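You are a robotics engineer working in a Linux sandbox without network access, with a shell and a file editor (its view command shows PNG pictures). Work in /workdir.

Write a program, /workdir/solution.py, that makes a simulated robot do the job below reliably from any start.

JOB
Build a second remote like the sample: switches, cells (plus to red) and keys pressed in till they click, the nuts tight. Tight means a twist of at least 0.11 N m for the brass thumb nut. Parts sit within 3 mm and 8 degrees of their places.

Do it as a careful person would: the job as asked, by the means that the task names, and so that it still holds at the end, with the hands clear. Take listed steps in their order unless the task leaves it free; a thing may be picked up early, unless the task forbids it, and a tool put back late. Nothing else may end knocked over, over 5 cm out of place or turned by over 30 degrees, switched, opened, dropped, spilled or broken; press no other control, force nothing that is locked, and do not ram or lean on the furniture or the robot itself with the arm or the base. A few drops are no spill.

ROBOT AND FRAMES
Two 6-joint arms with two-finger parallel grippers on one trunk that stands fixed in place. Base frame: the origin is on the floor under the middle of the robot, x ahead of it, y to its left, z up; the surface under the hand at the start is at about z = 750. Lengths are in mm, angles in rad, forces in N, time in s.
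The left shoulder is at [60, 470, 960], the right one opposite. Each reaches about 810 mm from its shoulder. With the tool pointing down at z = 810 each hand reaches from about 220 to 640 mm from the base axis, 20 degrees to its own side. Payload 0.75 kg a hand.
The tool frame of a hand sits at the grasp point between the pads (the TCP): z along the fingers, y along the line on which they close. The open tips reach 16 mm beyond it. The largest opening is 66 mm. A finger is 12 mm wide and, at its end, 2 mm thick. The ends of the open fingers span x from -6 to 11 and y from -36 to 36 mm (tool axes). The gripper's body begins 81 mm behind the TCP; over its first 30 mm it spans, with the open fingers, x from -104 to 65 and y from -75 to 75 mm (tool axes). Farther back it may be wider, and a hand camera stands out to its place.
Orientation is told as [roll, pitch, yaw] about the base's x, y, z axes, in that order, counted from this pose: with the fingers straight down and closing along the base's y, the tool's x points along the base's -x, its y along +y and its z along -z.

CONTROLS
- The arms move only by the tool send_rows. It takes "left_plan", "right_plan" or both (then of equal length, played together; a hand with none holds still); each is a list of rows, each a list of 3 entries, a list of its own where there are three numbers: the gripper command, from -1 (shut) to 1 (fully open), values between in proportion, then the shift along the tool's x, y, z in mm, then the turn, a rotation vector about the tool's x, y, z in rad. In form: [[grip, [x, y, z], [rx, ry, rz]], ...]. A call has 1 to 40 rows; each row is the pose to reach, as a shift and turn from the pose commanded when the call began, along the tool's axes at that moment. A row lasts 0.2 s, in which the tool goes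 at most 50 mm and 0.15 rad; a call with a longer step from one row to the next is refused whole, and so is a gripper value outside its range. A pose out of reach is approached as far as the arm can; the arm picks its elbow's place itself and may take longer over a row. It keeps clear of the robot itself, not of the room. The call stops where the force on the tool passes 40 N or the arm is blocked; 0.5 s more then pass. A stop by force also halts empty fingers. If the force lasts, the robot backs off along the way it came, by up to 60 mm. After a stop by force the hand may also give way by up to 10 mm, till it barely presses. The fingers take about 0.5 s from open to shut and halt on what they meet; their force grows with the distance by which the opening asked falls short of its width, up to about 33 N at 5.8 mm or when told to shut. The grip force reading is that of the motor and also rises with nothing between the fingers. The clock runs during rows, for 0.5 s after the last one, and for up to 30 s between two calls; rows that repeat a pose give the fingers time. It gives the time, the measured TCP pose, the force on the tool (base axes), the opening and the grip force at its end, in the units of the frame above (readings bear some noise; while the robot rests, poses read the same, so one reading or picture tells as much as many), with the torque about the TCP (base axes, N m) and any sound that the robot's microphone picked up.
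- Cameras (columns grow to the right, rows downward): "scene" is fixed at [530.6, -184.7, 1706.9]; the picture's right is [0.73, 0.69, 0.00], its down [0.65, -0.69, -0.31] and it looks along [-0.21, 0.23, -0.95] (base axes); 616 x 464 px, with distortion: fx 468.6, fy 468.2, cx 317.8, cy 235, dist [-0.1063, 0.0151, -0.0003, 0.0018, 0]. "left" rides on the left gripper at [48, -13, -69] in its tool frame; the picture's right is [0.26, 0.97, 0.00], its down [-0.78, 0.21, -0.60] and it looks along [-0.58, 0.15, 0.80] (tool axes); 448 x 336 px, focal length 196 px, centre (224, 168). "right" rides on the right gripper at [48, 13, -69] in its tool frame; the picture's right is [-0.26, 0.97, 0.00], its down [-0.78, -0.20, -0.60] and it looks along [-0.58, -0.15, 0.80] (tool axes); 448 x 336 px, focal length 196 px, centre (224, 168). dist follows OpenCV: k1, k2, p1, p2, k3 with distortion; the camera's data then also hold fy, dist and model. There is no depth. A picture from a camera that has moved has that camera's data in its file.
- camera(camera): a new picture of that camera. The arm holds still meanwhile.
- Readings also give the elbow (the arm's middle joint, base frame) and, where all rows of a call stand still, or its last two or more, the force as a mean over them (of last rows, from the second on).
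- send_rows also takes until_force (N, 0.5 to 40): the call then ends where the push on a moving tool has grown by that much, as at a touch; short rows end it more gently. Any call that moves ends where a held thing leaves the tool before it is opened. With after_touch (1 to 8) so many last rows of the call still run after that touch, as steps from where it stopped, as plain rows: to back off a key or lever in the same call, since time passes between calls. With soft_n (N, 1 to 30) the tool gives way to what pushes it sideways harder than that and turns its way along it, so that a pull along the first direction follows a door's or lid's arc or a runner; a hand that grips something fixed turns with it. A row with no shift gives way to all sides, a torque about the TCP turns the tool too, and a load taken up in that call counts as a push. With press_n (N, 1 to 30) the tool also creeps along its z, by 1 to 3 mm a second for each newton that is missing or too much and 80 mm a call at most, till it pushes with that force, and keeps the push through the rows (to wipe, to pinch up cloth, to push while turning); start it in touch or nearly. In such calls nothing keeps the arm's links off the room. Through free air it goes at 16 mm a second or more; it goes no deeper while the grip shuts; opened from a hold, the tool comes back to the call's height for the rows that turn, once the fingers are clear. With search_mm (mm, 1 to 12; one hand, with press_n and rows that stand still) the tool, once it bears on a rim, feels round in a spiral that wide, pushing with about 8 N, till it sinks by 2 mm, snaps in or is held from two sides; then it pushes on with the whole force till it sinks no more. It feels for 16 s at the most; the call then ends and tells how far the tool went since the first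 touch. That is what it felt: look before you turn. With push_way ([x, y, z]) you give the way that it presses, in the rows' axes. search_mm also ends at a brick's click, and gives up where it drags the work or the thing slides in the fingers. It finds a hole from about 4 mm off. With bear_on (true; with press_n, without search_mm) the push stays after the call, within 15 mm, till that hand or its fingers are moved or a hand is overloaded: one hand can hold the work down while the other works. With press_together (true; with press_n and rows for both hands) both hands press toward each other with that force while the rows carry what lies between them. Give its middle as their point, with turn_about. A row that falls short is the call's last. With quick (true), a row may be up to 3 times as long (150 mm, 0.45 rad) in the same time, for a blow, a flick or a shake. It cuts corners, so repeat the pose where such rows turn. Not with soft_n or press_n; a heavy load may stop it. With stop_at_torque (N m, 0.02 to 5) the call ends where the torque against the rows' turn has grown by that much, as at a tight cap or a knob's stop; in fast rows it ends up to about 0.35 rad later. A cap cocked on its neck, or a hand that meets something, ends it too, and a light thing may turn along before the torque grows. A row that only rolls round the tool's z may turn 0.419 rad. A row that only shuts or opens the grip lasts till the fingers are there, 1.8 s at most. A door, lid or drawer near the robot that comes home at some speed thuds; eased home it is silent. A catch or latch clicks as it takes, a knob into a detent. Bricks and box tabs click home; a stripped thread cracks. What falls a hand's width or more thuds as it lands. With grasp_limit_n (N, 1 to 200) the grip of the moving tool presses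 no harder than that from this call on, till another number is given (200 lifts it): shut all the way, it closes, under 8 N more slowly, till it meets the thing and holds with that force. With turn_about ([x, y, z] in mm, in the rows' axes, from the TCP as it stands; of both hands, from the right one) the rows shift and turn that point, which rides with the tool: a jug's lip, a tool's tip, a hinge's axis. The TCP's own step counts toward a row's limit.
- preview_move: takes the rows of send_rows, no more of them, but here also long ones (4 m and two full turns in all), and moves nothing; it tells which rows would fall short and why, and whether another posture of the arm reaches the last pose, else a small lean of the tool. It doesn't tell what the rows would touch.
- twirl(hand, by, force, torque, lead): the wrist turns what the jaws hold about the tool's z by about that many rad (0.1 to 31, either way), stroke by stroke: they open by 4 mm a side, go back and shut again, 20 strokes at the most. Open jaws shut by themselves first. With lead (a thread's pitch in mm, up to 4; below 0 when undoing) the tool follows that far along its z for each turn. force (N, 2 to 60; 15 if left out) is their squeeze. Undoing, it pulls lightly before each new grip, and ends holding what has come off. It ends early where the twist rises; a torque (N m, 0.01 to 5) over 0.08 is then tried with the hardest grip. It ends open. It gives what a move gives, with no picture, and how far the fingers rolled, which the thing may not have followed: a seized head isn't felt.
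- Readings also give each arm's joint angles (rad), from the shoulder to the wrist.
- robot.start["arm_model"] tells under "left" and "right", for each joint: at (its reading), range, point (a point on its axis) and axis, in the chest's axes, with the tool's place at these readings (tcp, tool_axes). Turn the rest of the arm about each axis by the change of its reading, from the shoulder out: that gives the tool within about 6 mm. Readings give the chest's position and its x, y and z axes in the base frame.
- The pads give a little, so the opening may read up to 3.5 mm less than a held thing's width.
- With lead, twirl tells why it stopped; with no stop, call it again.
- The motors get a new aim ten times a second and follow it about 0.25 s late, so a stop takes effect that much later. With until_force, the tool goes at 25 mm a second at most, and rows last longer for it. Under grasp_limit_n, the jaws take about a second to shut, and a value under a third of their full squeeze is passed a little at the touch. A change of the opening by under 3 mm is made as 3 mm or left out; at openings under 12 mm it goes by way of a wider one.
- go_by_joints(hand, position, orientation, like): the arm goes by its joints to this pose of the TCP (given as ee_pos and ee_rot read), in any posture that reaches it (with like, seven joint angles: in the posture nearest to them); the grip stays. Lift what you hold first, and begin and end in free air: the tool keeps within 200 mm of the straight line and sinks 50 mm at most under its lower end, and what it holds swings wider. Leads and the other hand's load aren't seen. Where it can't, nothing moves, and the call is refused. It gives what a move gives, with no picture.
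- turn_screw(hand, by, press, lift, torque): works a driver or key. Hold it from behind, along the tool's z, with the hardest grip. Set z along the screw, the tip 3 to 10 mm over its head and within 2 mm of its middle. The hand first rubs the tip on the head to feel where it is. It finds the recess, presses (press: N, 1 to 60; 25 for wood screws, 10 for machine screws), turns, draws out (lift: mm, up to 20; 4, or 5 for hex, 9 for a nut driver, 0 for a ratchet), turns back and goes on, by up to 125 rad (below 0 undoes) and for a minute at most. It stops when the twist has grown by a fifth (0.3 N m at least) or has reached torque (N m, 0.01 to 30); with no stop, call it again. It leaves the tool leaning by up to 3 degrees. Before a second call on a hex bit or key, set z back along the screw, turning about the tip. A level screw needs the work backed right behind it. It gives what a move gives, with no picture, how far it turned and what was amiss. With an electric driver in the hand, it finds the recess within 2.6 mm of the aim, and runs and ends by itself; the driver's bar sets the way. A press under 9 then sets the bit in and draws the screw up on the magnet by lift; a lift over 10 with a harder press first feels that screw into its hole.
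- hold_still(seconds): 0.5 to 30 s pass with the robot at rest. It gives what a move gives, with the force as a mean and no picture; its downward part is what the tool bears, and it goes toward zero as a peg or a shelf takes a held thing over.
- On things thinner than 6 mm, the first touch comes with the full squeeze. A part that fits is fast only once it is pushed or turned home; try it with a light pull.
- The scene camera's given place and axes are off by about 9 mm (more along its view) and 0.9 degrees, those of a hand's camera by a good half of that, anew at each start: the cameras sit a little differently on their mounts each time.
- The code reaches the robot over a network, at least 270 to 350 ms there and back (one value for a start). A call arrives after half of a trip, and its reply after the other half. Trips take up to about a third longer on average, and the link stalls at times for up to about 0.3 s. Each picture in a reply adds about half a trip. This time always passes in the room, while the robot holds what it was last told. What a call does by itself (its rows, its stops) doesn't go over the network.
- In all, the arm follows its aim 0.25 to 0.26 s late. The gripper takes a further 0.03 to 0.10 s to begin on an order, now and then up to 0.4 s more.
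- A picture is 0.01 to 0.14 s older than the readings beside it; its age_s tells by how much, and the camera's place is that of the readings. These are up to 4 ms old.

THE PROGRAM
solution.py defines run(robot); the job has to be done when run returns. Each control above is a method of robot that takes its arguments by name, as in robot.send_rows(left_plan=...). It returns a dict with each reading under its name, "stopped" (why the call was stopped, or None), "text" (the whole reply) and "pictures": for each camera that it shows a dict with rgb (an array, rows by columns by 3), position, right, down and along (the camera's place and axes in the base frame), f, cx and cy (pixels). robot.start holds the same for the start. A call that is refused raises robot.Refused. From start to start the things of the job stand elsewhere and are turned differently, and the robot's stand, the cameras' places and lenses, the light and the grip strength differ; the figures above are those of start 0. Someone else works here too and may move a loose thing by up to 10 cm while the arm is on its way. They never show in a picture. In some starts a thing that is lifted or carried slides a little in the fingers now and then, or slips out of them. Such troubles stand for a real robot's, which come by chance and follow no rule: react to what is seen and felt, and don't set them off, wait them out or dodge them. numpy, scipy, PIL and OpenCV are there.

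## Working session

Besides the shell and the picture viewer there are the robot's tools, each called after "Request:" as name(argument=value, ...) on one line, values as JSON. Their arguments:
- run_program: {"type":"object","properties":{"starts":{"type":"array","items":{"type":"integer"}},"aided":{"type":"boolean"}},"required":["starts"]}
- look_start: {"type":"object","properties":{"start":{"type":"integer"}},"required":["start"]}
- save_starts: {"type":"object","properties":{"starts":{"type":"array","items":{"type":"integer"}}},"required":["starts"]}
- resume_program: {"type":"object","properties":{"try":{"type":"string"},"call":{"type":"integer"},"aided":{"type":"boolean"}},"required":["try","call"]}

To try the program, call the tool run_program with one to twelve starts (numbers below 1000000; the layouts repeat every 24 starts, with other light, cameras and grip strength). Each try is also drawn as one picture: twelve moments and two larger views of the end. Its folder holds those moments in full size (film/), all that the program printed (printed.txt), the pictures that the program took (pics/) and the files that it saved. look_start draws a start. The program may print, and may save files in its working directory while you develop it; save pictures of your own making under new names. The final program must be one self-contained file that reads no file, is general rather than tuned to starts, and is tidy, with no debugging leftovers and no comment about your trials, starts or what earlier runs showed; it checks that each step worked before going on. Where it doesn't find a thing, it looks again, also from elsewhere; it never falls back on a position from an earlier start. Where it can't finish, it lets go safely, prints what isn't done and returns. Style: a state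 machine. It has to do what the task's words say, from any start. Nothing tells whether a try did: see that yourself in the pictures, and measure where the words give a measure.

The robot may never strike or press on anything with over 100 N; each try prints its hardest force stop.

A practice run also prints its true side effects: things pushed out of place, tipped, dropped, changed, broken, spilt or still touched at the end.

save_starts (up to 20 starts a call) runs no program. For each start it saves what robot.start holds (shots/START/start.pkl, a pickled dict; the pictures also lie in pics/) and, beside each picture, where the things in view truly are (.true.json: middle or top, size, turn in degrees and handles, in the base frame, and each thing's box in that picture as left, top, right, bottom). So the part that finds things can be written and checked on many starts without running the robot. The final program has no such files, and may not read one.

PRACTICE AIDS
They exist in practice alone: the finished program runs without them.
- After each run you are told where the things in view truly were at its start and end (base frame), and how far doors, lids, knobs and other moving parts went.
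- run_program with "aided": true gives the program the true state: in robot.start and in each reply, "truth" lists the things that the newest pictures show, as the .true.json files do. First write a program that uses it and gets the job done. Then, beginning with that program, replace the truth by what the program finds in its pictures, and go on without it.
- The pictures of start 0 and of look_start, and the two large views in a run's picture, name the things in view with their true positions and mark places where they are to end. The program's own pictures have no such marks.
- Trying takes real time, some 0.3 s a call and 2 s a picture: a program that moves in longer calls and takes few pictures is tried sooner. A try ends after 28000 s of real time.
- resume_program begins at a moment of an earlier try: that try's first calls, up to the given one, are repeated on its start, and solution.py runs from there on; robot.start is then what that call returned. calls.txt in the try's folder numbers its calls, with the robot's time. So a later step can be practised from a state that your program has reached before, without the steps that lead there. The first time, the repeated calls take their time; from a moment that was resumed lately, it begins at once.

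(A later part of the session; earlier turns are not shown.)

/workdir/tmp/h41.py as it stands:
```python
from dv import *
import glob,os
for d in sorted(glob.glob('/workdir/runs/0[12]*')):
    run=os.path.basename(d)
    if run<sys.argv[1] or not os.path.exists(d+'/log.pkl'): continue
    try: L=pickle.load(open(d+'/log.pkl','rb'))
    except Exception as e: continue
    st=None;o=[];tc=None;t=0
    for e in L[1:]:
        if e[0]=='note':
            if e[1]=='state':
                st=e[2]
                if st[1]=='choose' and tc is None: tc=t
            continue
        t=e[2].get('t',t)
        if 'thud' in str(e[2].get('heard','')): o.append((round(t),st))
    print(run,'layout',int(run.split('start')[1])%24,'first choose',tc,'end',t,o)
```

```bash
cd /workdir && cat src/80_job.py | sed -n 1,330p
```

```text
# ---------------------------------------------------------------------------- the job

class Fit:
    """How parts of one shape go into the case; the heights count from their seats."""

    def __init__(self, entry, inside, release=0., tilt=0.):
        self.entry = entry                      # where the part first meets the case
        self.inside = inside                    # below which it has surely found its way in
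        self.release = release                  # how far the fingers take it without force
        self.tilt = tilt                        # by how much its +x end is raised on the way in


FITS = {SWITCH: Fit(5.9, 3.2), CELL: Fit(16., 8.3, 4., .12), PLATE: Fit(16., 3.), KEY: Fit(4.8, 2.4), NUT: Fit(11., 7.5, 4.)}
# A cell's way into its holder: the shift toward its plus end, the height, and by how much that end is raised.
CELL_PATH = [(3, 17, .15), (3, 12, .15), (-4, 12, .118), (-8, 7.5, .1), (-8.5, 5, .075)]
KINDS = ([(SWITCH, "black")] * 8 + [(CELL, "orange")] * 2 + [(PLATE, "pale green")]
         + [(KEY, colour) for colour in KEY_COLOURS] + [(NUT, "brass")] * 2)
PITCH = .8                                      # of the studs' thread
STROKE = 2.8                                    # how far the wrist turns to either side
TIGHT = .15                                     # the twist to be felt on a nut after the turn has ended, in N m


def tilted(pose, tilt):
    """The pose with its +x end raised."""
    return stepped(pose, np.r_[0, 0, 0, tilt * np.cross(pose[:3, 0], Z)])


class Job:
    """A state machine: each state is a method that returns the next state, or None at the end."""
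    MOST_SETBACKS, MOST_STEPS = 40, 1500

    def __init__(self, robot):
        self.robot, self.bench = robot, Bench()
        self.chance = np.random.default_rng(0)
        self.hands, self.hand = [Hand(robot, name) for name in ("left", "right")], None
        self.scene = robot.start["pictures"]["scene"]
        self.todo = None                        # the seats yet to be filled, in order: (shape, colour, seat)
        self.spots = None                       # what the next survey has to show, if not the whole bench
        self.part = self.plan = self.seat = None
        self.held = self.origin = None          # the part's pose in the hand, and the one that it was taken from
        self.released = False                   # whether the part has been let go in its seat, and awaits its check
        self.strokes = 0                        # begun on the nut that is on its stud
        self.home = self.stand = None           # the case's pose as it was found, and for the work on the nuts
        self.views = []
        self.failed, self.setbacks = None, 0

    def run(self):
        state, steps = self.set_up, 0
        while state:
            state, steps = self.step(self.give_up if steps == self.MOST_STEPS else state), steps + 1

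    def step(self, state):
        try:
            return state()
        except (Setback, self.robot.Refused) as trouble:
            print(f"Setback in {state.__name__}: {trouble}")
            self.failed, self.setbacks = state.__name__, self.setbacks + 1
            if state in (self.give_up, self.finish):
                return self.report
            return self.recover if self.setbacks < self.MOST_SETBACKS else self.give_up

    # ------------------------------------------------------------------------ shared steps

    def use(self, hand):
        """Makes this the hand at work, with the other one out of its way."""
        if self.hand not in (None, hand):
            self.hand.park(self.bench.relief())
        self.hand = hand
        return hand

    def look(self):
        view = self.hand.look(self.bench.case)
        if self.bench.case.lost:
            raise Setback("the case is not where it was")
        return view

    def look_at_part(self, distance):
        """Adds a view of the part from another side."""
        part, relief = self.part, self.bench.relief()
        tool = self.hand.vantage(part.place, relief, self.views, distance, part.pose[:3, 0] * (part.shape is CELL))
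        self.hand.travel(tool, relief, WIDEST)
        self.views.append(self.look())

    def match_part(self, span):
        """Moves the part to the pose near by that the views show best. Gives by how much that is better."""
        part, views = self.part, self.views[::-1]
        if part.doubt:
            shapes = {shape for shape, colour, _ in self.todo if colour == part.colour}
            found, score = self.bench.identify(shapes, part.colour, views, part.place)
        else:
            found, score = self.bench.match(part.shape, part.colour, views, part.place, span)
        gain = score - part.likeness(views)
        if gain <= 0 or self.bench.knows(found, part):
            return 0
        part.shape = found.shape
        part.pose = levelled(found.pose, part.pose[:3, 0]) if part.shape is CELL else found.pose
        return gain

    def open_seats(self):
        return [seat for shape, colour, seat in self.todo if (shape, colour) == (self.part.shape, self.part.colour)]

    def make_plan(self):
        part, fit = self.part, FITS[self.part.shape]
        seats = np.array([tilted(self.bench.case.pose @ seat, fit.tilt) for seat in self.open_seats()])
        self.plan = plan_move(part.shape, part.pose, shifted(seats, fit.release * Z), self.hands, self.bench.relief(part))

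    def is_due(self, part):
        return part.shape is self.todo[0][0]

    def best_placed(self, place):
        return min(self.hands, key=lambda hand: hand.stretch(place))

    def survey_round(self, place):
        self.spots = spots_round(place)
        return self.survey

    def hold(self, held):
        """Notes how the part lies in the fingers; None if they are empty."""
        self.held, self.hand.load = held, np.zeros((0, 3))
        if held is not None:
            self.hand.load = carry(held, np.vstack([self.part.shape.corners, self.part.shape.points]))

    def has_slipped(self):
        return self.held is not None and self.hand.opening < self.plan.width - 4

    def regard(self, doubt):
        """Looks how the part lies in the fingers now."""
        part, view = self.part, self.look()
        if self.has_slipped():
            raise Setback(f"the {part.shape.name} has slipped out")
        self.hold(fit_held(part.shape, part.layer, view, self.hand.tool, self.held, doubt))
        part.pose = self.hand.tool @ self.held

    def close_fingers(self, tool, up, width):
        """Comes down round a thing and grips it."""
        hand = self.hand
        hand.move(shifted(tool, 7 * up), 7)
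        hand.settle(shifted(tool, 7 * up), (.8, .8, 2))
        hand.move(tool, 3)
        hand.settle(tool, (1, 1, 1))
        if hand.miss(tool)[:2].max() > 2.5 or hand.tool[2, 3] > tool[2, 3] + 3:
            raise Setback("the fingers do not get down round the part")
        opening = hand.grip
        hand.set_grip(0, 3)
        if not width - 4 < hand.opening < width + 2:
            hand.set_grip(opening, 2)
            raise Setback("the fingers missed the part")

    def let_go(self, play, rise=24):
        """Opens the fingers till they hold nothing, and takes them straight up."""
        hand = self.hand
        hand.relax()
        hand.set_grip(min(self.plan.width + play, WIDEST), 2)
        if hand.squeeze > 3:
            hand.set_grip(min(hand.opening + 4, WIDEST), 2)
        self.hold(None)
        hand.move(shifted(hand.tool, rise * Z), 5)

    def over_seat(self, height):
        """The tool pose that holds the part this high over its seat; after each miss it aims a little elsewhere."""
        count = self.part.misses % 10
        aside = .5 * np.sqrt(count) * np.array([np.cos(2.4 * count), np.sin(2.4 * count),
                                                .7 * np.sin(4.1 * count) / self.part.shape.radius])
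        seat = tilted(level_stepped(self.bench.case.pose @ self.seat, aside), FITS[self.part.shape].tilt)
        return shifted(seat @ inverse(self.held), height * Z)

    def height(self):
        """How high the part in the fingers is over its seat."""
        return (self.hand.tool @ self.held)[2, 3] - self.seat[2, 3]

    def press_till_click(self, forces):
        hand = self.hand
        for force in forces:
            if not hand.clicked and hand.force[2] < 31:
                hand.press(force)
        self.bench.case.unsettle(2)

    def bear_on_nut(self, force):
        """Presses on the nut in the fingers, and holds the case in its place by it."""
        aside = self.stand @ self.seat - self.hand.tool @ self.held
        self.hand.press(force, np.clip(aside[:2, 3], -3, 3))

    def follow_part(self):
        """Notes where the fingers have taken the part, and the case with it."""
        case = self.bench.case
        self.part.pose = self.hand.tool @ self.held
        case.pose = shifted(case.pose, (self.part.pose - case.pose @ self.seat)[:3, 3] * [1, 1, 0])
        case.unsettle(2)

    def elbow_bends(self, cases):
        """For each hand, pose of the case and nut yet to be turned: the elbow's angle over that nut."""
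        places = carry(cases, [seat[:3, 3] + 30 * Z for shape, _, seat in self.todo if shape is NUT])
        return np.array([hand.elbow_bend(places) for hand in self.hands])

    def drag_case(self, goal):
        """Takes the case by its plate, or else by a post, and draws it over the board to a pose."""
        case, relief = self.bench.case, self.bench.relief()
        plates = np.array([part.seat for part in self.bench.parts if part.shape is PLATE and part.seat is not None])
        handles = (GRIPS[PLATE], plates) if len(plates) else (POST_GRIPS, POSTS)
        hand, grip, width = plan_drag(*handles, case.pose, goal, self.hands, relief)
        opening = min(width + handles[0].play, WIDEST)
        self.use(hand).travel(shifted(case.pose @ grip, 28 * Z), relief, opening)
        self.look()
        self.close_fingers(case.pose @ grip, Z, width)
        grip = inverse(case.pose) @ hand.tool
        hand.lower(shifted(hand.tool, Z), shifted(goal @ grip, Z), goal @ grip, pace=3)
        hand.relax()
        moved = step_between(case.pose, hand.tool @ inverse(grip))
        case.pose = level_stepped(case.pose, moved[[0, 1, 5]])
        case.unsettle(3)
        hand.set_grip(opening, 2)
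        hand.move(shifted(hand.tool, 30 * Z), 5)
        self.look()

    # ------------------------------------------------------------------------ the states: finding things

    def set_up(self):
        """Finds the board, and where each hand and its camera truly are."""
        if self.failed:
            for hand in self.hands:
                hand.follow(np.linspace(hand.joints, hand.PARKED, 25))
            self.hand, self.scene = None, self.robot.camera(camera="scene")["pictures"]["scene"]
        board = locate_board(self.scene)
        for hand in self.hands:
            self.use(hand).calibrate(board, self.bench.relief())
        if np.linalg.norm(np.subtract(*(hand.calibration.board[:2, 3] for hand in self.hands))) > 55:
            raise Setback("the hands do not agree on where the board is")
        return self.survey

    def survey(self):
        """Takes pictures of the spots in question and finds the things in them."""
        spots = np.vstack([BENCH_SPOTS, *map(spots_round, self.bench.haunts)]) if self.spots is None else self.spots
        self.spots, views = None, []
        relief, worker = self.bench.relief(), self.hand
        plans = survey_plan(self.hands, spots, 3, 185, self.chance)
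        for hand in sorted(self.hands, key=lambda hand: hand is not worker):
            tools = list(plans[hand])
            while tools:
                tool = tools.pop(hand.effort(np.array(tools)).argmin())
                self.use(hand).travel(tool, relief, None if len(hand.load) else WIDEST)
                views.append(hand.look())
        at_work = self.part if self.held is not None or self.released or self.strokes else None
        self.bench.take_stock(views, [(shape, colour) for shape, colour, _ in self.todo] if self.todo else KINDS, at_work)
        if self.todo is None:
            kinds = KINDS[:11] + [(KEY, colour) for colour in self.bench.order] + KINDS[15:]
            seats = SWITCH_SEATS + CELL_SEATS + [PLATE_SEAT] + KEY_SEATS + NUT_SEATS
            self.todo = [(*kind, seat) for kind, seat in zip(kinds, seats)]
        if self.todo and self.todo[0][0] is not NUT:
            self.home = self.bench.case.first_pose
        if not at_work:
            return self.choose
        if self.strokes:
            return self.grip_nut
        self.use(self.plan.hand)
        return self.confirm if self.released else self.set_aside if self.plan.seat is None else self.bring

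    def choose(self):
        """Picks the next part: switches, cells, the plate, keys, nuts; but first what might fall or is in doubt."""
        case = self.bench.case.pose
        if not self.todo:
            return self.check_case
        if self.todo[0][0] is NUT:
            self.stand = case
            if self.elbow_bends(case).max(0).min() < .58:
                return self.draw_case_near
        kinds = [(shape, colour) for shape, colour, _ in self.todo]
        loose = [part for part in self.bench.parts if part.seat is None and (part.shape, part.colour) in kinds
                 and (self.is_due(part) or part.at_brink or part.doubt)]
        loose.sort(key=lambda part: (part.setbacks // 2, not part.at_brink, part.doubt or 1, part.setbacks,
                                     np.linalg.norm(part.place - case[:3, 3])))
        for self.part in loose:
            if self.part.doubt:
                self.use(self.best_placed(self.part.place))
                return self.inspect
            self.make_plan()
            if self.plan:
                self.use(self.plan.hand)
                return self.inspect
        self.part = next(filter(self.is_due, loose), None)
        if self.part:
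            return self.make_room
        self.bench.leniency = min(self.bench.leniency + .04, .16)
        raise Setback(f"no {kinds[0][0].name} is in sight")

    def inspect(self):
        """Looks at the part from near by, and from more sides while it is not plain just how it lies."""
        part, self.views = self.part, []
        self.look_at_part(max(125, 2 * part.shape.radius))
        least = (.5 if part.colour == "black" else .6) - self.bench.leniency
        for distance, enough in ((125, .95), (100, .88), (100, least)):
            self.look_at_part(max(distance, 2 * part.shape.radius))
            for span in (6, 16):
                self.match_part(span)
                if part.likeness(self.views) > .95:
                    break
            if part.likeness(self.views) > enough:
                if part.doubt:
                    part.doubt = 0.
                    return self.choose
                if part.shape is CELL:
                    part.orient(self.views)
                self.make_plan()
                return self.take if self.plan and (self.is_due(part) or part.at_brink) else self.choose
        self.bench.lose(part)
        if part.doubt:
            return self.choose
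        raise Setback(f"the {part.colour} {part.shape.name} is not where it was")

    def make_room(self):
        """Draws the case toward a hand, if that opens a way to fit the part."""
        case, (stands, distances) = self.bench.case, self.bench.stands()
        pose, seat = case.pose, self.open_seats()[0][:3, 3]
        for hand, caution in itertools.product(self.hands, (.012, .002)):
            case.pose = stand = stands[(hand.stretch(carry(stands, [seat])[:, 0]) + caution * distances ** 2).argmin()]
            self.make_plan()
            case.pose = pose
            if self.plan:
                self.drag_case(stand)
                return self.choose
        part = self.part
        self.bench.lose(part)
        raise Setback(f"no hand can take and fit the {part.colour} {part.shape.name}")

    # ------------------------------------------------------------------------ the states: moving a part

    def take(self):
        part, plan = self.part, self.plan
        hand, opening = self.use(plan.hand), min(plan.width + plan.play, WIDEST)
```

```bash
cd /workdir && cat src/80_job.py | sed -n 331,640p; cat src/90_run.py
```

```text
        tool = part.pose @ plan.grip
        up = unit(Z - tool[2, 1] * tool[:3, 1])
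        hand.travel(shifted(tool, 20 * up), self.bench.relief(), opening)
        self.views.append(view := self.look())
        part.pose = polish(part.shape, part.layer, self.views + [view], part.pose, spread(.7, .02))
        if part.likeness([view]) < .3 - .1 * part.setbacks:
            raise Setback(f"the {part.shape.name} is no longer under the fingers")
        if part.likeness(self.views) < .95 and self.match_part(6) > .06:
            self.make_plan()
            return self.take if self.plan else self.choose
        hand.heard = ""
        self.close_fingers(part.pose @ plan.grip, up, plan.width)
        self.origin = part.pose
        self.hold(squeezed(inverse(hand.tool) @ part.pose, inverse(plan.grip)))
        if hand.clicked:                        # it lay in a seat, and the fingers have pushed it home
            case = self.bench.case.pose
            self.seat = min(self.open_seats(), key=lambda seat: np.linalg.norm((case @ seat)[:3, 3] - part.place))
            return self.release
        hand.move(shifted(hand.tool, 22 * up), 6)
        if plan.seat is None:
            return self.put_down
        if not self.is_due(part) or part.shape is CELL and part.polarity < .9:
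            return self.set_aside
        seat = self.open_seats()[plan.seat]
        self.seat = seat @ nearest_like(part.shape, inverse(self.bench.case.pose @ seat) @ plan.goal)
        if part.shape is PLATE:                 # its edges show best here, over the white board
            self.regard(.7)
        return self.bring

    def set_aside(self):
        """Picks a free spot for the part in the fingers, or else the one that it came from."""
        opening = min(self.plan.width + self.plan.play, WIDEST)
        goal = plan_rest(self.part.shape, self.held, self.hand, opening, self.bench.relief(self.part))
        self.plan.goal, self.plan.seat = self.origin if goal is None else goal, None
        return self.put_down

    def put_down(self):
        """Puts the part down, to take it anew."""
        part, plan, hand = self.part, self.plan, self.hand
        hand.travel(shifted(plan.goal @ inverse(self.held), 15 * Z), self.bench.relief(part))
        self.regard(.7)
        goal = plan.goal @ inverse(self.held)
        hand.move(shifted(goal, 4 * Z), 6)
        hand.lower(shifted(goal, -.3 * Z))
        part.pose = laid_flat(part.shape, hand.tool @ self.held)
        self.let_go(plan.play)
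        return self.inspect

    def bring(self):
        """Brings the part over its seat, high enough to be clear of the case wherever that stands."""
        part, hand = self.part, self.hand
        if part.shape is NUT:                   # with the camera toward the case
            seats = self.seat @ GRIPS[NUT].likes
            tools = self.bench.case.pose @ seats @ inverse(self.held)
            outward = unit(tools[:, :3, 3] - self.bench.case.pose[:3, 3])
            self.seat = seats[(hand.strain(tools) - (tools[:, :3, 0] * outward).sum(1)).argmin()]
        bottom = carry(self.seat, part.shape.corners)[:, 2].min()
        hand.travel(self.over_seat(STUD_TOP + 9 - bottom), self.bench.relief(part))
        self.regard(.25 if part.shape is PLATE else .7)
        return self.aim

    # ------------------------------------------------------------------------ the states: fitting a part

    def aim(self):
        """Holds the part just over its seat, by what the camera shows of both."""
        part, hand, fit = self.part, self.hand, FITS[self.part.shape]
        seated = self.over_seat(fit.release)
        room = self.bench.relief(part).room(seated, self.plan.width + 2, 0)
        if not hand.reaches(seated) or room < -2 or -seated[2, 2] < STEEPEST_FIT - .05:
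            raise Setback(f"the {part.shape.name} has slid too far in the fingers")
        hand.move(self.over_seat(fit.entry + 3.5), 6)
        self.regard(.25 if part.shape is PLATE else .5)
        if part.shape is CELL:
            return self.tilt_in
        hand.settle(self.over_seat(fit.entry + 2.5), (.4, .4, 1.5))
        return self.insert

    def tilt_in(self):
        """Sets the cell's minus end in first, and holds it against its wall while the plus end sinks."""
        hand, seat = self.hand, self.bench.case.pose @ self.seat
        above, against, *onward = (shifted(tilted(seat, tilt), shift * seat[:3, 0] + height * Z) @ inverse(self.held)
                                   for shift, height, tilt in CELL_PATH)
        hand.move(above)
        hand.settle(above, (.7, 1, 1.5))
        hand.move(against, 2)
        hand.settle(against, (.7, 1, .7))
        hand.lower(*onward, pace=1.2)
        if self.height() > FITS[CELL].inside:
            hand.lower(shifted(hand.tool, (5 - self.height()) * Z))
        self.follow_part()
        if self.height() > FITS[CELL].inside:
            raise Setback("the cell does not go in")
        return self.release

    def insert(self):
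        """Lowers the part, and lifts it again if it stands on the rim."""
        part, hand, fit = self.part, self.hand, FITS[self.part.shape]
        hand.lower(self.over_seat(fit.entry - 4.3))
        if self.height() < fit.entry - 2.2 and not hand.clicked:
            hand.lower(shifted(hand.tool, (fit.release - self.height() - .5) * Z))
        self.bench.case.unsettle(1.5)
        if hand.clicked or self.height() < fit.inside:
            return self.press if part.shape in (SWITCH, KEY) else self.release
        hand.relax()
        if hand.clicked:
            return self.release
        part.misses += 1
        hand.move(shifted(hand.tool, (fit.entry + 4 - self.height()) * Z), 3)
        if part.misses % 7 == 0:
            raise Setback(f"the {part.shape.name} does not go in")
        return self.aim

    def press(self):
        """Presses the part home in the fingers."""
        self.press_till_click((8, 13, 18, 22))
        return self.release

    def release(self):
        part, hand = self.part, self.hand
        part.pose = hand.tool @ self.held
        self.let_go(TIGHT_PLAY)
        if part.shape is NUT:
            self.strokes = 1
            return self.grip_nut
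        self.released = True
        return self.confirm

    def confirm(self):
        return self.check_plate if self.part.shape is PLATE else self.record if self.hand.clicked else self.poke

    def poke(self):
        """Presses the part home with the finger tips; one that stays too high is taken anew."""
        hand, part = self.hand, self.part
        self.look()
        seat = self.bench.case.pose @ self.seat
        top = seat[2, 3] + (6 if part.shape is KEY else part.shape.corners[:, 2].max())
        turns, leans = box((-np.pi / 2, np.pi / 2), np.arange(-.4, .41, .1), [0]).T[:2]
        axes = tool_axes(np.arctan2(seat[1, 0], seat[0, 0]) + turns, leans)
        tools = frame(np.r_[seat[:2, 3], top] - axes @ TIP, axes)
        tool = tools[(.3 * hand.effort(tools) + hand.strain(tools) + 3 * np.abs(leans)).argmin()]
        hand.travel(shifted(tool, 14 * Z), self.bench.relief(), 13)
        self.look()
        hand.move(shifted(tool, 6 * Z), 4)
        hand.settle(shifted(tool, 6 * Z), (.7, .7, 2))
        hand.lower(tool)
        self.press_till_click((8, 14, 20))
        if hand.tool[2, 3] < tool[2, 3] + 4:
            self.press_till_click((25, 29))
        hand.relax()
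        hand.move(shifted(hand.tool, 24 * Z), 5)
        if not hand.clicked:
            raise Setback(f"the {part.shape.name} does not click in")
        return self.record

    def check_plate(self):
        """Looks how the plate lies on its posts, since the keys have to follow its slots."""
        part, case, self.views = self.part, self.bench.case, []
        part.pose, case.solids = case.pose @ self.seat, [CASE_BASE, carry(self.seat, PLATE.corners)]
        for _ in range(2):
            self.look_at_part(140)
        part.pose = case.pose @ self.seat
        if part.likeness(self.views) < .25:
            case.solids = [CASE_BASE]
            raise Setback("the plate does not lie on its posts")
        for view in self.views:
            view.free &= plain_background(view, case.pose)
        seat = inverse(case.pose) @ polish(PLATE, part.layer, self.views, part.pose, level_doubt(.8, .01))
        self.todo = [(shape, colour, seat @ inverse(self.seat) @ goal if shape is KEY else goal)
                     for shape, colour, goal in self.todo]
        self.seat, case.solids = seat, [CASE_BASE, carry(seat, PLATE.corners)]
        return self.record

    def turn_nut(self):
        """Turns the nut by one stroke of the wrist, in small steps once it is near the plate."""
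        hand = self.hand
        free = (self.height() - 1.6) * 2 * np.pi / PITCH
        self.bear_on_nut(6)
        twists = [0]
        while (left := STROKE + hand.side * hand.joints[5]) > .05:
            turn = min(left, np.clip(free, .11, 1.2))
            hand.roll(turn, .145)
            free -= turn
            twists.append(hand.twist)
            if max(twists[-1] - .04, np.mean(twists[-2:])) > .11:
                return self.tighten
        return self.swing_back

    def tighten(self):
        """Bears down on the nut, so that the case holds against the twist, and feels whether it is tight."""
        self.bear_on_nut(10)
        twists = []
        while len(twists) < 3 or len(twists) < 10 and np.mean(twists[-3:]) < TIGHT + .04:
            self.hand.roll(.03, .145)
            twists.append(self.hand.twist)
        if max(np.mean(twists[-3:]), np.mean(twists[-5:])) < TIGHT:
            return self.turn_nut
        self.follow_part()
        self.bench.case.swing(self.part.place, -.05)
        self.let_go(TIGHT_PLAY)
        return self.record

    def swing_back(self):
        """Lets go of the nut and turns the wrist back over it."""
        self.follow_part()
        self.let_go(TIGHT_PLAY, 8)
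        self.hand.roll(self.hand.side * self.hand.joints[5] - STROKE, .4)
        self.strokes += 1
        return self.grip_nut if self.strokes < 20 else self.give_up

    def grip_nut(self):
        """Takes the nut on its stud with the tool along the stud and the wrist turned back."""
        part, place = self.part, (self.bench.case.pose @ self.seat)[:3, 3]
        hand = self.use(self.best_placed(place))
        if hand.elbow_bend(place + 30 * Z) < .5:
            return self.draw_case_near
        above = hand.upright(place + 32 * Z, STROKE)
        if (np.abs(step_between(hand.tool, above)) > [6, 6, 15, .2, .2, .2]).any():
            hand.travel(above, self.bench.relief(), self.plan.width + TIGHT_PLAY)
        view = self.look()
        guess = frame(np.r_[(self.bench.case.pose @ self.seat)[:2, 3], part.place[2]])
        part.pose = polish(NUT, part.layer, [view], guess, spread([.4, .4, 2], .003), (4, 3, 2))
        self.close_fingers(hand.upright(part.place + 18 * Z, STROKE), Z, self.plan.width)
        self.hold(inverse(hand.tool) @ part.pose)
        return self.turn_nut

    def draw_case_near(self):
        """Draws the case to where a hand can point straight down at each stud."""
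        stands, distances = self.bench.stands()
        lack = np.maximum(.68 - self.elbow_bends(stands).max(0).min(-1), 0)
        self.stand = stands[(1000 * lack + distances).argmin()]
        self.drag_case(self.stand)
        return self.grip_nut if self.strokes else self.choose

    def check_case(self):
        """Looks at the finished remote, and draws it back to its place if it is off that."""
        case = self.bench.case
        self.hand.travel(self.hand.vantage(case.pose[:3, 3], self.bench.relief(), distance=170), self.bench.relief(), WIDEST)
        self.look()
        off = step_between(case.pose, self.home)
        if np.linalg.norm(off[:2]) > 25 or abs(off[5]) > .25:
            self.drag_case(self.home)
        return self.finish

    def record(self):
        """Notes that the part is in its seat."""
        self.part.seat, self.released, self.strokes, self.bench.leniency = self.seat, False, 0, 0.
        self.todo = [(shape, colour, seat) for shape, colour, seat in self.todo
                     if shape is not self.part.shape or np.linalg.norm(seat[:3, 3] - self.seat[:3, 3]) > 8]
        return self.choose

    # ------------------------------------------------------------------------ the states: trouble and the end

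    def recover(self):
        """Takes the hand up after a setback, and picks the way to go on."""
        hand, part = self.hand, self.part
        if self.failed == "set_up" or self.todo is None:
            return self.set_up if self.failed == "set_up" else self.survey
        if part:
            part.setbacks += 1
        slipped = self.has_slipped()
        if self.failed in ("insert", "press") and self.held is not None and not slipped:
            if self.height() < FITS[part.shape].inside:
                return self.release
        if hand.grip == 0 and (slipped or self.strokes or self.held is None):
            hand.relax()
            hand.set_grip(min(hand.opening + TIGHT_PLAY, WIDEST), 2)
            self.hold(None)
        if hand.tool[2, 3] < 80:
            hand.relax()
            hand.move(shifted(hand.tool, 22 * Z), 5)
        if self.bench.case.lost or not part or self.failed == "survey":
            return self.survey
        if self.strokes:
            return self.grip_nut
        if slipped:
            part.pose = hand.tool
            self.bench.lose(part)
            return self.survey_round(part.place)
        if self.held is not None:
            return self.set_aside
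        if self.released:
            self.released = False
            return self.record if hand.clicked else self.inspect
        return self.survey_round(part.place)

    def give_up(self):
        """Puts down what the hand holds."""
        if self.held is not None:
            if not self.strokes and not self.has_slipped():
                self.set_aside()()
            else:
                self.let_go(TIGHT_PLAY)
        return self.finish

    def finish(self):
        if self.hand and self.hand.calibration:
            self.hand.park(self.bench.relief())
        return self.report

    def report(self):
        left = Counter(f"{colour} {shape.name}" for shape, colour, *_ in (KINDS if self.todo is None else self.todo))
        print("Not fitted: " + ", ".join(f"{count} x {name}" for name, count in left.items()) if left
              else "The remote is built.")


def run(robot):
    Job(robot).run()
```

```bash
cd /workdir/tmp && python3 h41.py 028; cd ..; ls runs/028_start298; cat runs/028_start298/printed.txt | head -40
```

```text
028_start295 layout 7 first choose 179.4 end 2535.9 []
028_start296 layout 8 first choose 168.1 end 2881.7 []
028_start298 layout 10 first choose 155.0 end 3488.5 []
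028_start302 layout 14 first choose 205.6 end 2712.9 []
028_start303 layout 15 first choose 198.3 end 3252.8 []
028_start307 layout 19 first choose 163.7 end 3294.7 []
028_start308 layout 20 first choose 165.1 end 2912.3 []
028_start310 layout 22 first choose 175.3 end 2768.3 []
calls.txt
film
film.png
log.pkl
pics
printed.txt
solution.py
states.pkl
[580] inspect: the case is not where it was
[933] make_room: no hand can take and fit the black key
[968] inspect: the black key is not where it was
[1050] take: the fingers do not get down round the part
[1099] take: the fingers do not get down round the part
The remote is built.
```

```bash
cd /workdir && cat src/10_base.py src/20_arm.py
```

```text
"""Builds a second remote like the sample.

Lengths are in mm, angles in rad and forces in N. Poses are 4 x 4 matrices in the frame of the
project board: the origin is the middle of its top, y runs along it and z points up. A step is a
small change of a pose: a shift, then a turn about the pose's own origin, both in board axes.
"""
import itertools
from collections import Counter

import cv2
import numpy as np
from scipy.linalg import block_diag
from scipy.spatial import ConvexHull
from scipy.spatial.transform import Rotation


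# ---------------------------------------------------------------------------- geometry

X, Y, Z = np.eye(3)


class Setback(Exception):
    """A step did not work."""


def unit(vector):
    return vector / (np.linalg.norm(vector, axis=-1, keepdims=True) + 1e-12)


def spin(vector):
    """The rotation matrices of rotation vectors."""
    vector = np.array(vector, float)
    return Rotation.from_rotvec(vector.reshape(-1, 3)).as_matrix().reshape(vector.shape + (3,))


def spin_of(axes):
    return Rotation.from_matrix(axes).as_rotvec()


def frame(position=(0, 0, 0), axes=np.eye(3)):
    position, axes = np.asarray(position, float), np.asarray(axes, float)
    pose = np.zeros(np.broadcast_shapes(position.shape[:-1], axes.shape[:-2]) + (4, 4))
    pose[..., :3, :3], pose[..., :3, 3], pose[..., 3, 3] = axes, position, 1
    return pose


def inverse(pose):
    axes = np.swapaxes(pose[..., :3, :3], -1, -2)
    return frame(-(axes @ pose[..., :3, 3:])[..., 0], axes)


def carry(pose, points):
    """Points given in the pose's own frame, seen from outside."""
    return np.asarray(points, float) @ np.swapaxes(pose[..., :3, :3], -1, -2) + pose[..., None, :3, 3]


def shifted(pose, shift):
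    return frame(pose[..., :3, 3] + shift, pose[..., :3, :3])


def stepped(pose, step):
    return frame(pose[:3, 3] + step[:3], spin(step[3:]) @ pose[:3, :3])


def step_between(start, end):
    return np.r_[end[:3, 3] - start[:3, 3], spin_of(end[:3, :3] @ start[:3, :3].T)]


def spread(shift, turn):
    """The covariance of a step with these standard deviations."""
    return np.diag(np.r_[np.ones(3) * shift, np.ones(3) * turn] ** 2)


def box(x, y, z):
    return np.array(list(itertools.product(x, y, z)), float)


def drum(radius, low, high, sides=20):
    """The corners of a round piece about the z axis."""
    angles = np.arange(sides) * 2 * np.pi / sides
    return np.array([(radius * np.cos(a), radius * np.sin(a), z) for z in (low, high) for a in angles])


def robust_solve(slopes, offsets, weights, prior, prior_step, scales):
    """The step that best explains the offsets (px), ignoring strays, and its covariance."""
    known = np.linalg.inv(prior)
    step = np.zeros(len(prior))
    for scale in scales:
        trust = weights / (1 + ((offsets - slopes @ step) / scale) ** 2) ** 2 / np.maximum(scale, .6) ** 2
        covariance = np.linalg.inv(slopes.T @ (slopes * trust[:, None]) + known)
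        step = covariance @ (slopes.T @ (trust * offsets) + known @ prior_step)
    return step, covariance


# ---------------------------------------------------------------------------- the arms

POINT_DOWN = np.diag([-1., 1., -1.])
JOINT_LOW = np.array([-1.6, -1.2, .45, -2.0, .35, -2.9])
JOINT_HIGH = np.array([2.0, 1.17, 2.9, 2.0, 2.1, 2.9])
UPPER_ARM, FOREARM, HAND = np.array([59.55, 0, 300]), 300., 200.
TIP = np.array([4.8, 0, 16])                    # middle of the finger tips, in the tool frame
WIDEST = 66.
STIFFNESS = np.array([43, 265, 227, 100, 100, 30]) * 1000.     # of the joints, in N mm per rad


def shoulder(side):
    return np.array([60., 470. * side, 960.])


def chain(side, joints):
    """The joints' points and axes and the tool's pose, in the base frame."""
    turns = spin(np.array([-side * Z, Y, Y, -side * Z, Y, -side * Z]) * joints[:, None])
    links = list(itertools.accumulate(turns, np.matmul))
    elbow = shoulder(side) + links[1] @ UPPER_ARM
    wrist = elbow + FOREARM * links[2][:, 2]
    points = np.array([shoulder(side)] * 2 + [elbow] + [wrist] * 3)
    axes = np.array([-side * Z, links[1][:, 1], links[2][:, 1],
                     -side * links[3][:, 2], links[4][:, 1], -side * links[5][:, 2]])
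    return points, axes, frame(wrist + HAND * links[5][:, 2], links[5])


def jacobian(side, joints):
    points, axes, tool = chain(side, joints)
    return np.vstack([np.cross(axes, tool[:3, 3] - points).T, axes.T])


def joints_at(side, tool):
    """The joint angles for tool poses in the base frame; a stretched elbow where out of reach."""
    wrist = tool[..., :3, 3] - HAND * tool[..., :3, 2] - shoulder(side)
    upper, crook = np.linalg.norm(UPPER_ARM), np.arctan2(UPPER_ARM[0], UPPER_ARM[2])
    bend = np.arccos(np.clip(((wrist ** 2).sum(-1) - upper ** 2 - FOREARM ** 2) / (2 * upper * FOREARM), -1, 1))
    heading = np.arctan2(wrist[..., 1], wrist[..., 0])
    lean = (np.arctan2(np.hypot(wrist[..., 0], wrist[..., 1]), wrist[..., 2]) - crook
            - np.arctan2(FOREARM * np.sin(bend), upper + FOREARM * np.cos(bend)))
    rest = spin(-(lean + bend + crook)[..., None] * Y) @ spin(-heading[..., None] * Z) @ tool[..., :3, :3]
    return np.stack([-side * heading, lean, bend + crook,
                     -side * np.arctan2(rest[..., 1, 2], rest[..., 0, 2]),
                     np.arccos(np.clip(rest[..., 2, 2], -1, 1)),
                     -side * np.arctan2(rest[..., 2, 1], -rest[..., 2, 0])], -1)


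def friction_band(side, joints):
    """Where each joint rests from its command: the middle and half the width of that band."""
    lever = -jacobian(side, joints)[2] / 500
    middle = np.array([0, 26.2 * lever[1], 6.2, 15.9 * lever[3], 13.5 * lever[4], -1])
    half = np.array([3., 6.5 + 14.5 * lever[1], 7.5, 2., 4., 2.5])
    return middle / 1000, half / 1000


class Calibration:
    """A Kalman filter for where the tool truly is on the board, given the joints as read.

    Its state: the board's place and turn in the base frame (4), each joint's offset, sag and
    gain (18), and a remainder that holds only near the posture of the last picture (6).
    """
    REMAINDER = spread(.7, .003)

    def __init__(self, side, board):
        self.side = side
        self.state = np.r_[board, np.zeros(24)]
        board_doubt, joint_doubt = [15, 25, 3, .025], np.r_[[.02] * 3, [.05] * 3, [.01] * 6, [.005] * 6]
        self.covariance = np.diag(np.r_[board_doubt, joint_doubt, np.sqrt(np.diag(self.REMAINDER))] ** 2)
        self.posture = np.full(6, 9.)

    @property
    def board(self):
        return frame(self.state[:3], spin(self.state[3] * Z))

    def terms(self, joints):
        points, axes, tool = chain(self.side, joints)
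        lever = np.cross(axes, points - tool[:3, 3] + 110 * tool[:3, 2])[:, 2] / 300
        return np.hstack([np.eye(6), np.diag(lever), np.diag(joints - [.7, 0, 1.7, 0, 1.2, 0])])

    def nearness(self, joints):
        return np.exp(-((joints - self.posture) ** 2).sum() / .3)

    def tool(self, joints):
        true_joints = joints + self.terms(joints) @ self.state[4:22]
        pose = inverse(self.board) @ chain(self.side, true_joints)[2]
        return stepped(pose, self.nearness(joints) * self.state[22:])

    def rough_joints(self, tool):
        return joints_at(self.side, self.board @ tool) - self.state[4:10]

    def joints(self, tool):
        aim = joints = self.rough_joints(tool)
        for _ in range(3):
            miss = aim - self.rough_joints(self.tool(joints))
            joints = joints + (miss + np.pi) % (2 * np.pi) - np.pi
        return joints

    def expect(self, joints):
        """The tool's pose and its covariance, before a picture is taken."""
        near = self.nearness(joints)
        fade = np.r_[np.ones(22), np.full(6, near)]
        self.state *= fade
        self.covariance *= np.outer(fade, fade)
        self.covariance[22:, 22:] += (1 - near ** 2) * self.REMAINDER + spread(.2, .001)
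        self.posture = joints
        tool = self.tool(joints)
        to_board = np.kron(np.eye(2), self.board[:3, :3].T)
        self.slopes = np.c_[-to_board[:, :3], -np.r_[np.cross(Z, tool[:3, 3]), Z],
                            to_board @ jacobian(self.side, joints) @ self.terms(joints), np.eye(6)]
        return tool, self.slopes @ self.covariance @ self.slopes.T

    def learn(self, step, covariance):
        """Takes in what the picture made of the expected pose."""
        expected = self.slopes @ self.covariance @ self.slopes.T
        gain = self.covariance @ self.slopes.T @ np.linalg.inv(expected)
        self.state += gain @ step
        self.covariance -= gain @ (expected - covariance) @ gain.T


class Arm:
    """Moves one arm, allowing for the sag and the friction of its joints."""

    def __init__(self, robot, name):
        self.robot, self.name = robot, name
        self.side = 1 if name == "left" else -1
        self.calibration = None
        self.grip = WIDEST
        self.heard = ""
        self.load = np.zeros((0, 3))            # the corners of the part that it holds, in the tool frame
        self.take_in(robot.start)
        self.reset_command()
        along = unit(np.array([-.577, .153 * self.side, .802]))
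        down = unit(np.cross(along, [.258 * self.side, .966, 0]))
        self.mount = frame([47.8, -12.7 * self.side, -69.6], np.c_[np.cross(down, along), down, along])

    def take_in(self, reply):
        self.reply = reply
        self.heard += str(reply.get("heard", ""))
        axes = Rotation.from_euler("xyz", reply[self.name + "_ee_rot"]).as_matrix() @ POINT_DOWN
        self.joints = joints_at(self.side, frame(reply[self.name + "_ee_pos"], axes))
        self.opening, self.squeeze = reply[self.name + "_grip_width"], reply[self.name + "_grasp_force"]
        self.force = np.array(reply.get(self.name + "_mean force", reply[self.name + "_ft_force"]))
        self.twist = -axes[:, 2] @ reply[self.name + "_ft_torque"]      # N m against a turn about the tool's z

    @property
    def tool(self):
        return self.calibration.tool(self.joints)

    @property
    def clicked(self):
        """Whether the part that it took last has clicked in, and has not been pulled out again."""
        return self.heard.rfind("snap") > self.heard.rfind("pop")

    def send(self, commands, grips=None, **options):
        """Plays joint commands, one a row, with more rows put in where a step is too long."""
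        poses, openings = [], []
        for joints, grip in zip(commands, np.broadcast_to(self.grip if grips is None else grips, len(commands))):
            last = poses[-1] if poses else self.command
            step = step_between(last, chain(self.side, joints)[2])
            only_rolls = np.linalg.norm(np.r_[step[:3], np.cross(step[3:], last[:3, 2])]) < 1e-6
            count = 1 + int(max(np.linalg.norm(step[:3]) / 49, np.linalg.norm(step[3:]) / (.41 if only_rolls else .148)))
            poses += [stepped(last, step * (k + 1) / count) for k in range(count)]
            openings += [grip] * count
        for first in range(0, len(poses), 40):
            relative = inverse(self.command) @ np.array(poses[first:first + 40])
            rows = [[float(2 * grip / WIDEST - 1), pose[:3, 3].tolist(), spin_of(pose[:3, :3]).tolist()]
                    for pose, grip in zip(relative, openings[first:])]
            self.take_in(self.robot.send_rows(**{self.name + "_plan": rows}, **options))
            self.command, self.grip = poses[first + len(rows) - 1], openings[first + len(rows) - 1]
            if self.reply["stopped"]:
                self.reset_command()
                if "now the measured one" in self.reply["stopped"]:
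                    self.command = chain(self.side, self.joints)[2]
                raise Setback(f"the {self.name} arm was {self.reply['stopped']}")
            if "out of reach" in self.reply["text"]:
                self.reset_command()

    def reset_command(self, share=1.):
        """Shifts the pose believed to be commanded toward the one that the joints' rest points to."""
        resting = chain(self.side, self.joints - friction_band(self.side, self.joints)[0])[2]
        self.command = resting if share == 1 else stepped(self.command, share * step_between(self.command, resting))
        self.trust = 1 if share == 1 else self.trust + 1

    def follow(self, path, grip=None):
        """Draws the joints along a path through free air."""
        self.send(self.leading(path), grip)
        self.reset_command(max(1 / (self.trust + .5), .25))

    def leading(self, path):
        """The commands that draw the joints along a path and then leave them at rest there."""
        commands, lead = [], np.zeros(6)
        for before, joints in zip([self.joints] + list(path), path):
            middle, half = friction_band(self.side, joints)
            lead = np.clip(lead + (joints - before) / .0015, -1, 1)
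            commands.append(joints - middle + lead * half)
        return commands + [commands[-1]] * 2 + [path[-1] - middle]

    def line(self, start, goal, pace):
        step = step_between(start, goal)
        count = 1 + int(max(np.linalg.norm(step[:3]) / pace, np.linalg.norm(step[3:]) / .1))
        return [self.calibration.joints(stepped(start, step * (k + 1) / count)) for k in range(count)]

    def move(self, goal, pace=10., grip=None):
        """Goes straight to a pose, pace mm a row."""
        self.follow(self.line(self.tool, goal, pace), grip)

    def miss(self, goal):
        """How far the load, or else the finger tips, are along each axis from where they would be at the goal."""
        points = self.load if len(self.load) else [TIP]
        return np.abs(carry(goal, points) - carry(self.tool, points)).max(0)

    def settle(self, goal, tolerance):
        """Goes to the pose again till it is near enough, asking a little less each time."""
        for attempt in range(6):
            if (self.miss(goal) < np.multiply(tolerance, 1 + .2 * attempt)).all():
                break
            self.move(goal)

    def set_grip(self, opening, rows=1, **options):
        self.send([joints_at(self.side, self.command)] * rows, opening, **options)

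    def lower(self, *goals, pace=2.):
        """Goes straight from pose to pose; what is in the way is pressed lightly, as the joints are soft."""
        self.send(self.leading([joints for start, goal in zip((self.tool,) + goals, goals)
                                for joints in self.line(start, goal, pace)])[:-1])

    def tip_slopes(self):
        """The finger tips' step for a turn of each joint."""
        slopes = np.kron(np.eye(2), self.calibration.board[:3, :3].T) @ jacobian(self.side, self.joints)
        slopes[:3] += np.cross(slopes[3:].T, self.tool[:3, :3] @ TIP).T
        return slopes

    def pressing(self, force):
        """The command with which the tips press straight down where they are."""
        middle, half = friction_band(self.side, self.joints)
        levers = -self.tip_slopes()[2]
        return self.joints - middle + levers * force / STIFFNESS + .7 * half * np.clip(levers * force / 300, -1, 1)

    def press(self, force, aside=(0, 0)):
        self.send([self.pressing(force) + np.linalg.solve(self.tip_slopes(), np.r_[aside, 0, 0, 0, 0])] * 2)

    def relax(self):
        """Takes all push off the joints, and brings the tool back down if it springs up."""
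        pressed = self.tool
        self.send([self.pressing(0)])
        if self.tool[2, 3] > pressed[2, 3] + 4:
            self.reset_command()
            self.lower(shifted(pressed, 2 * Z))

    def roll(self, turn, pace):
        """Turns the wrist alone, clockwise as seen from behind, pace rad a row at the most."""
        turns = np.linspace(0, turn, 2 + int(abs(turn) / pace))[1:]
        self.send(joints_at(self.side, self.command) - np.outer(turns, self.side * np.eye(6)[5]))
```

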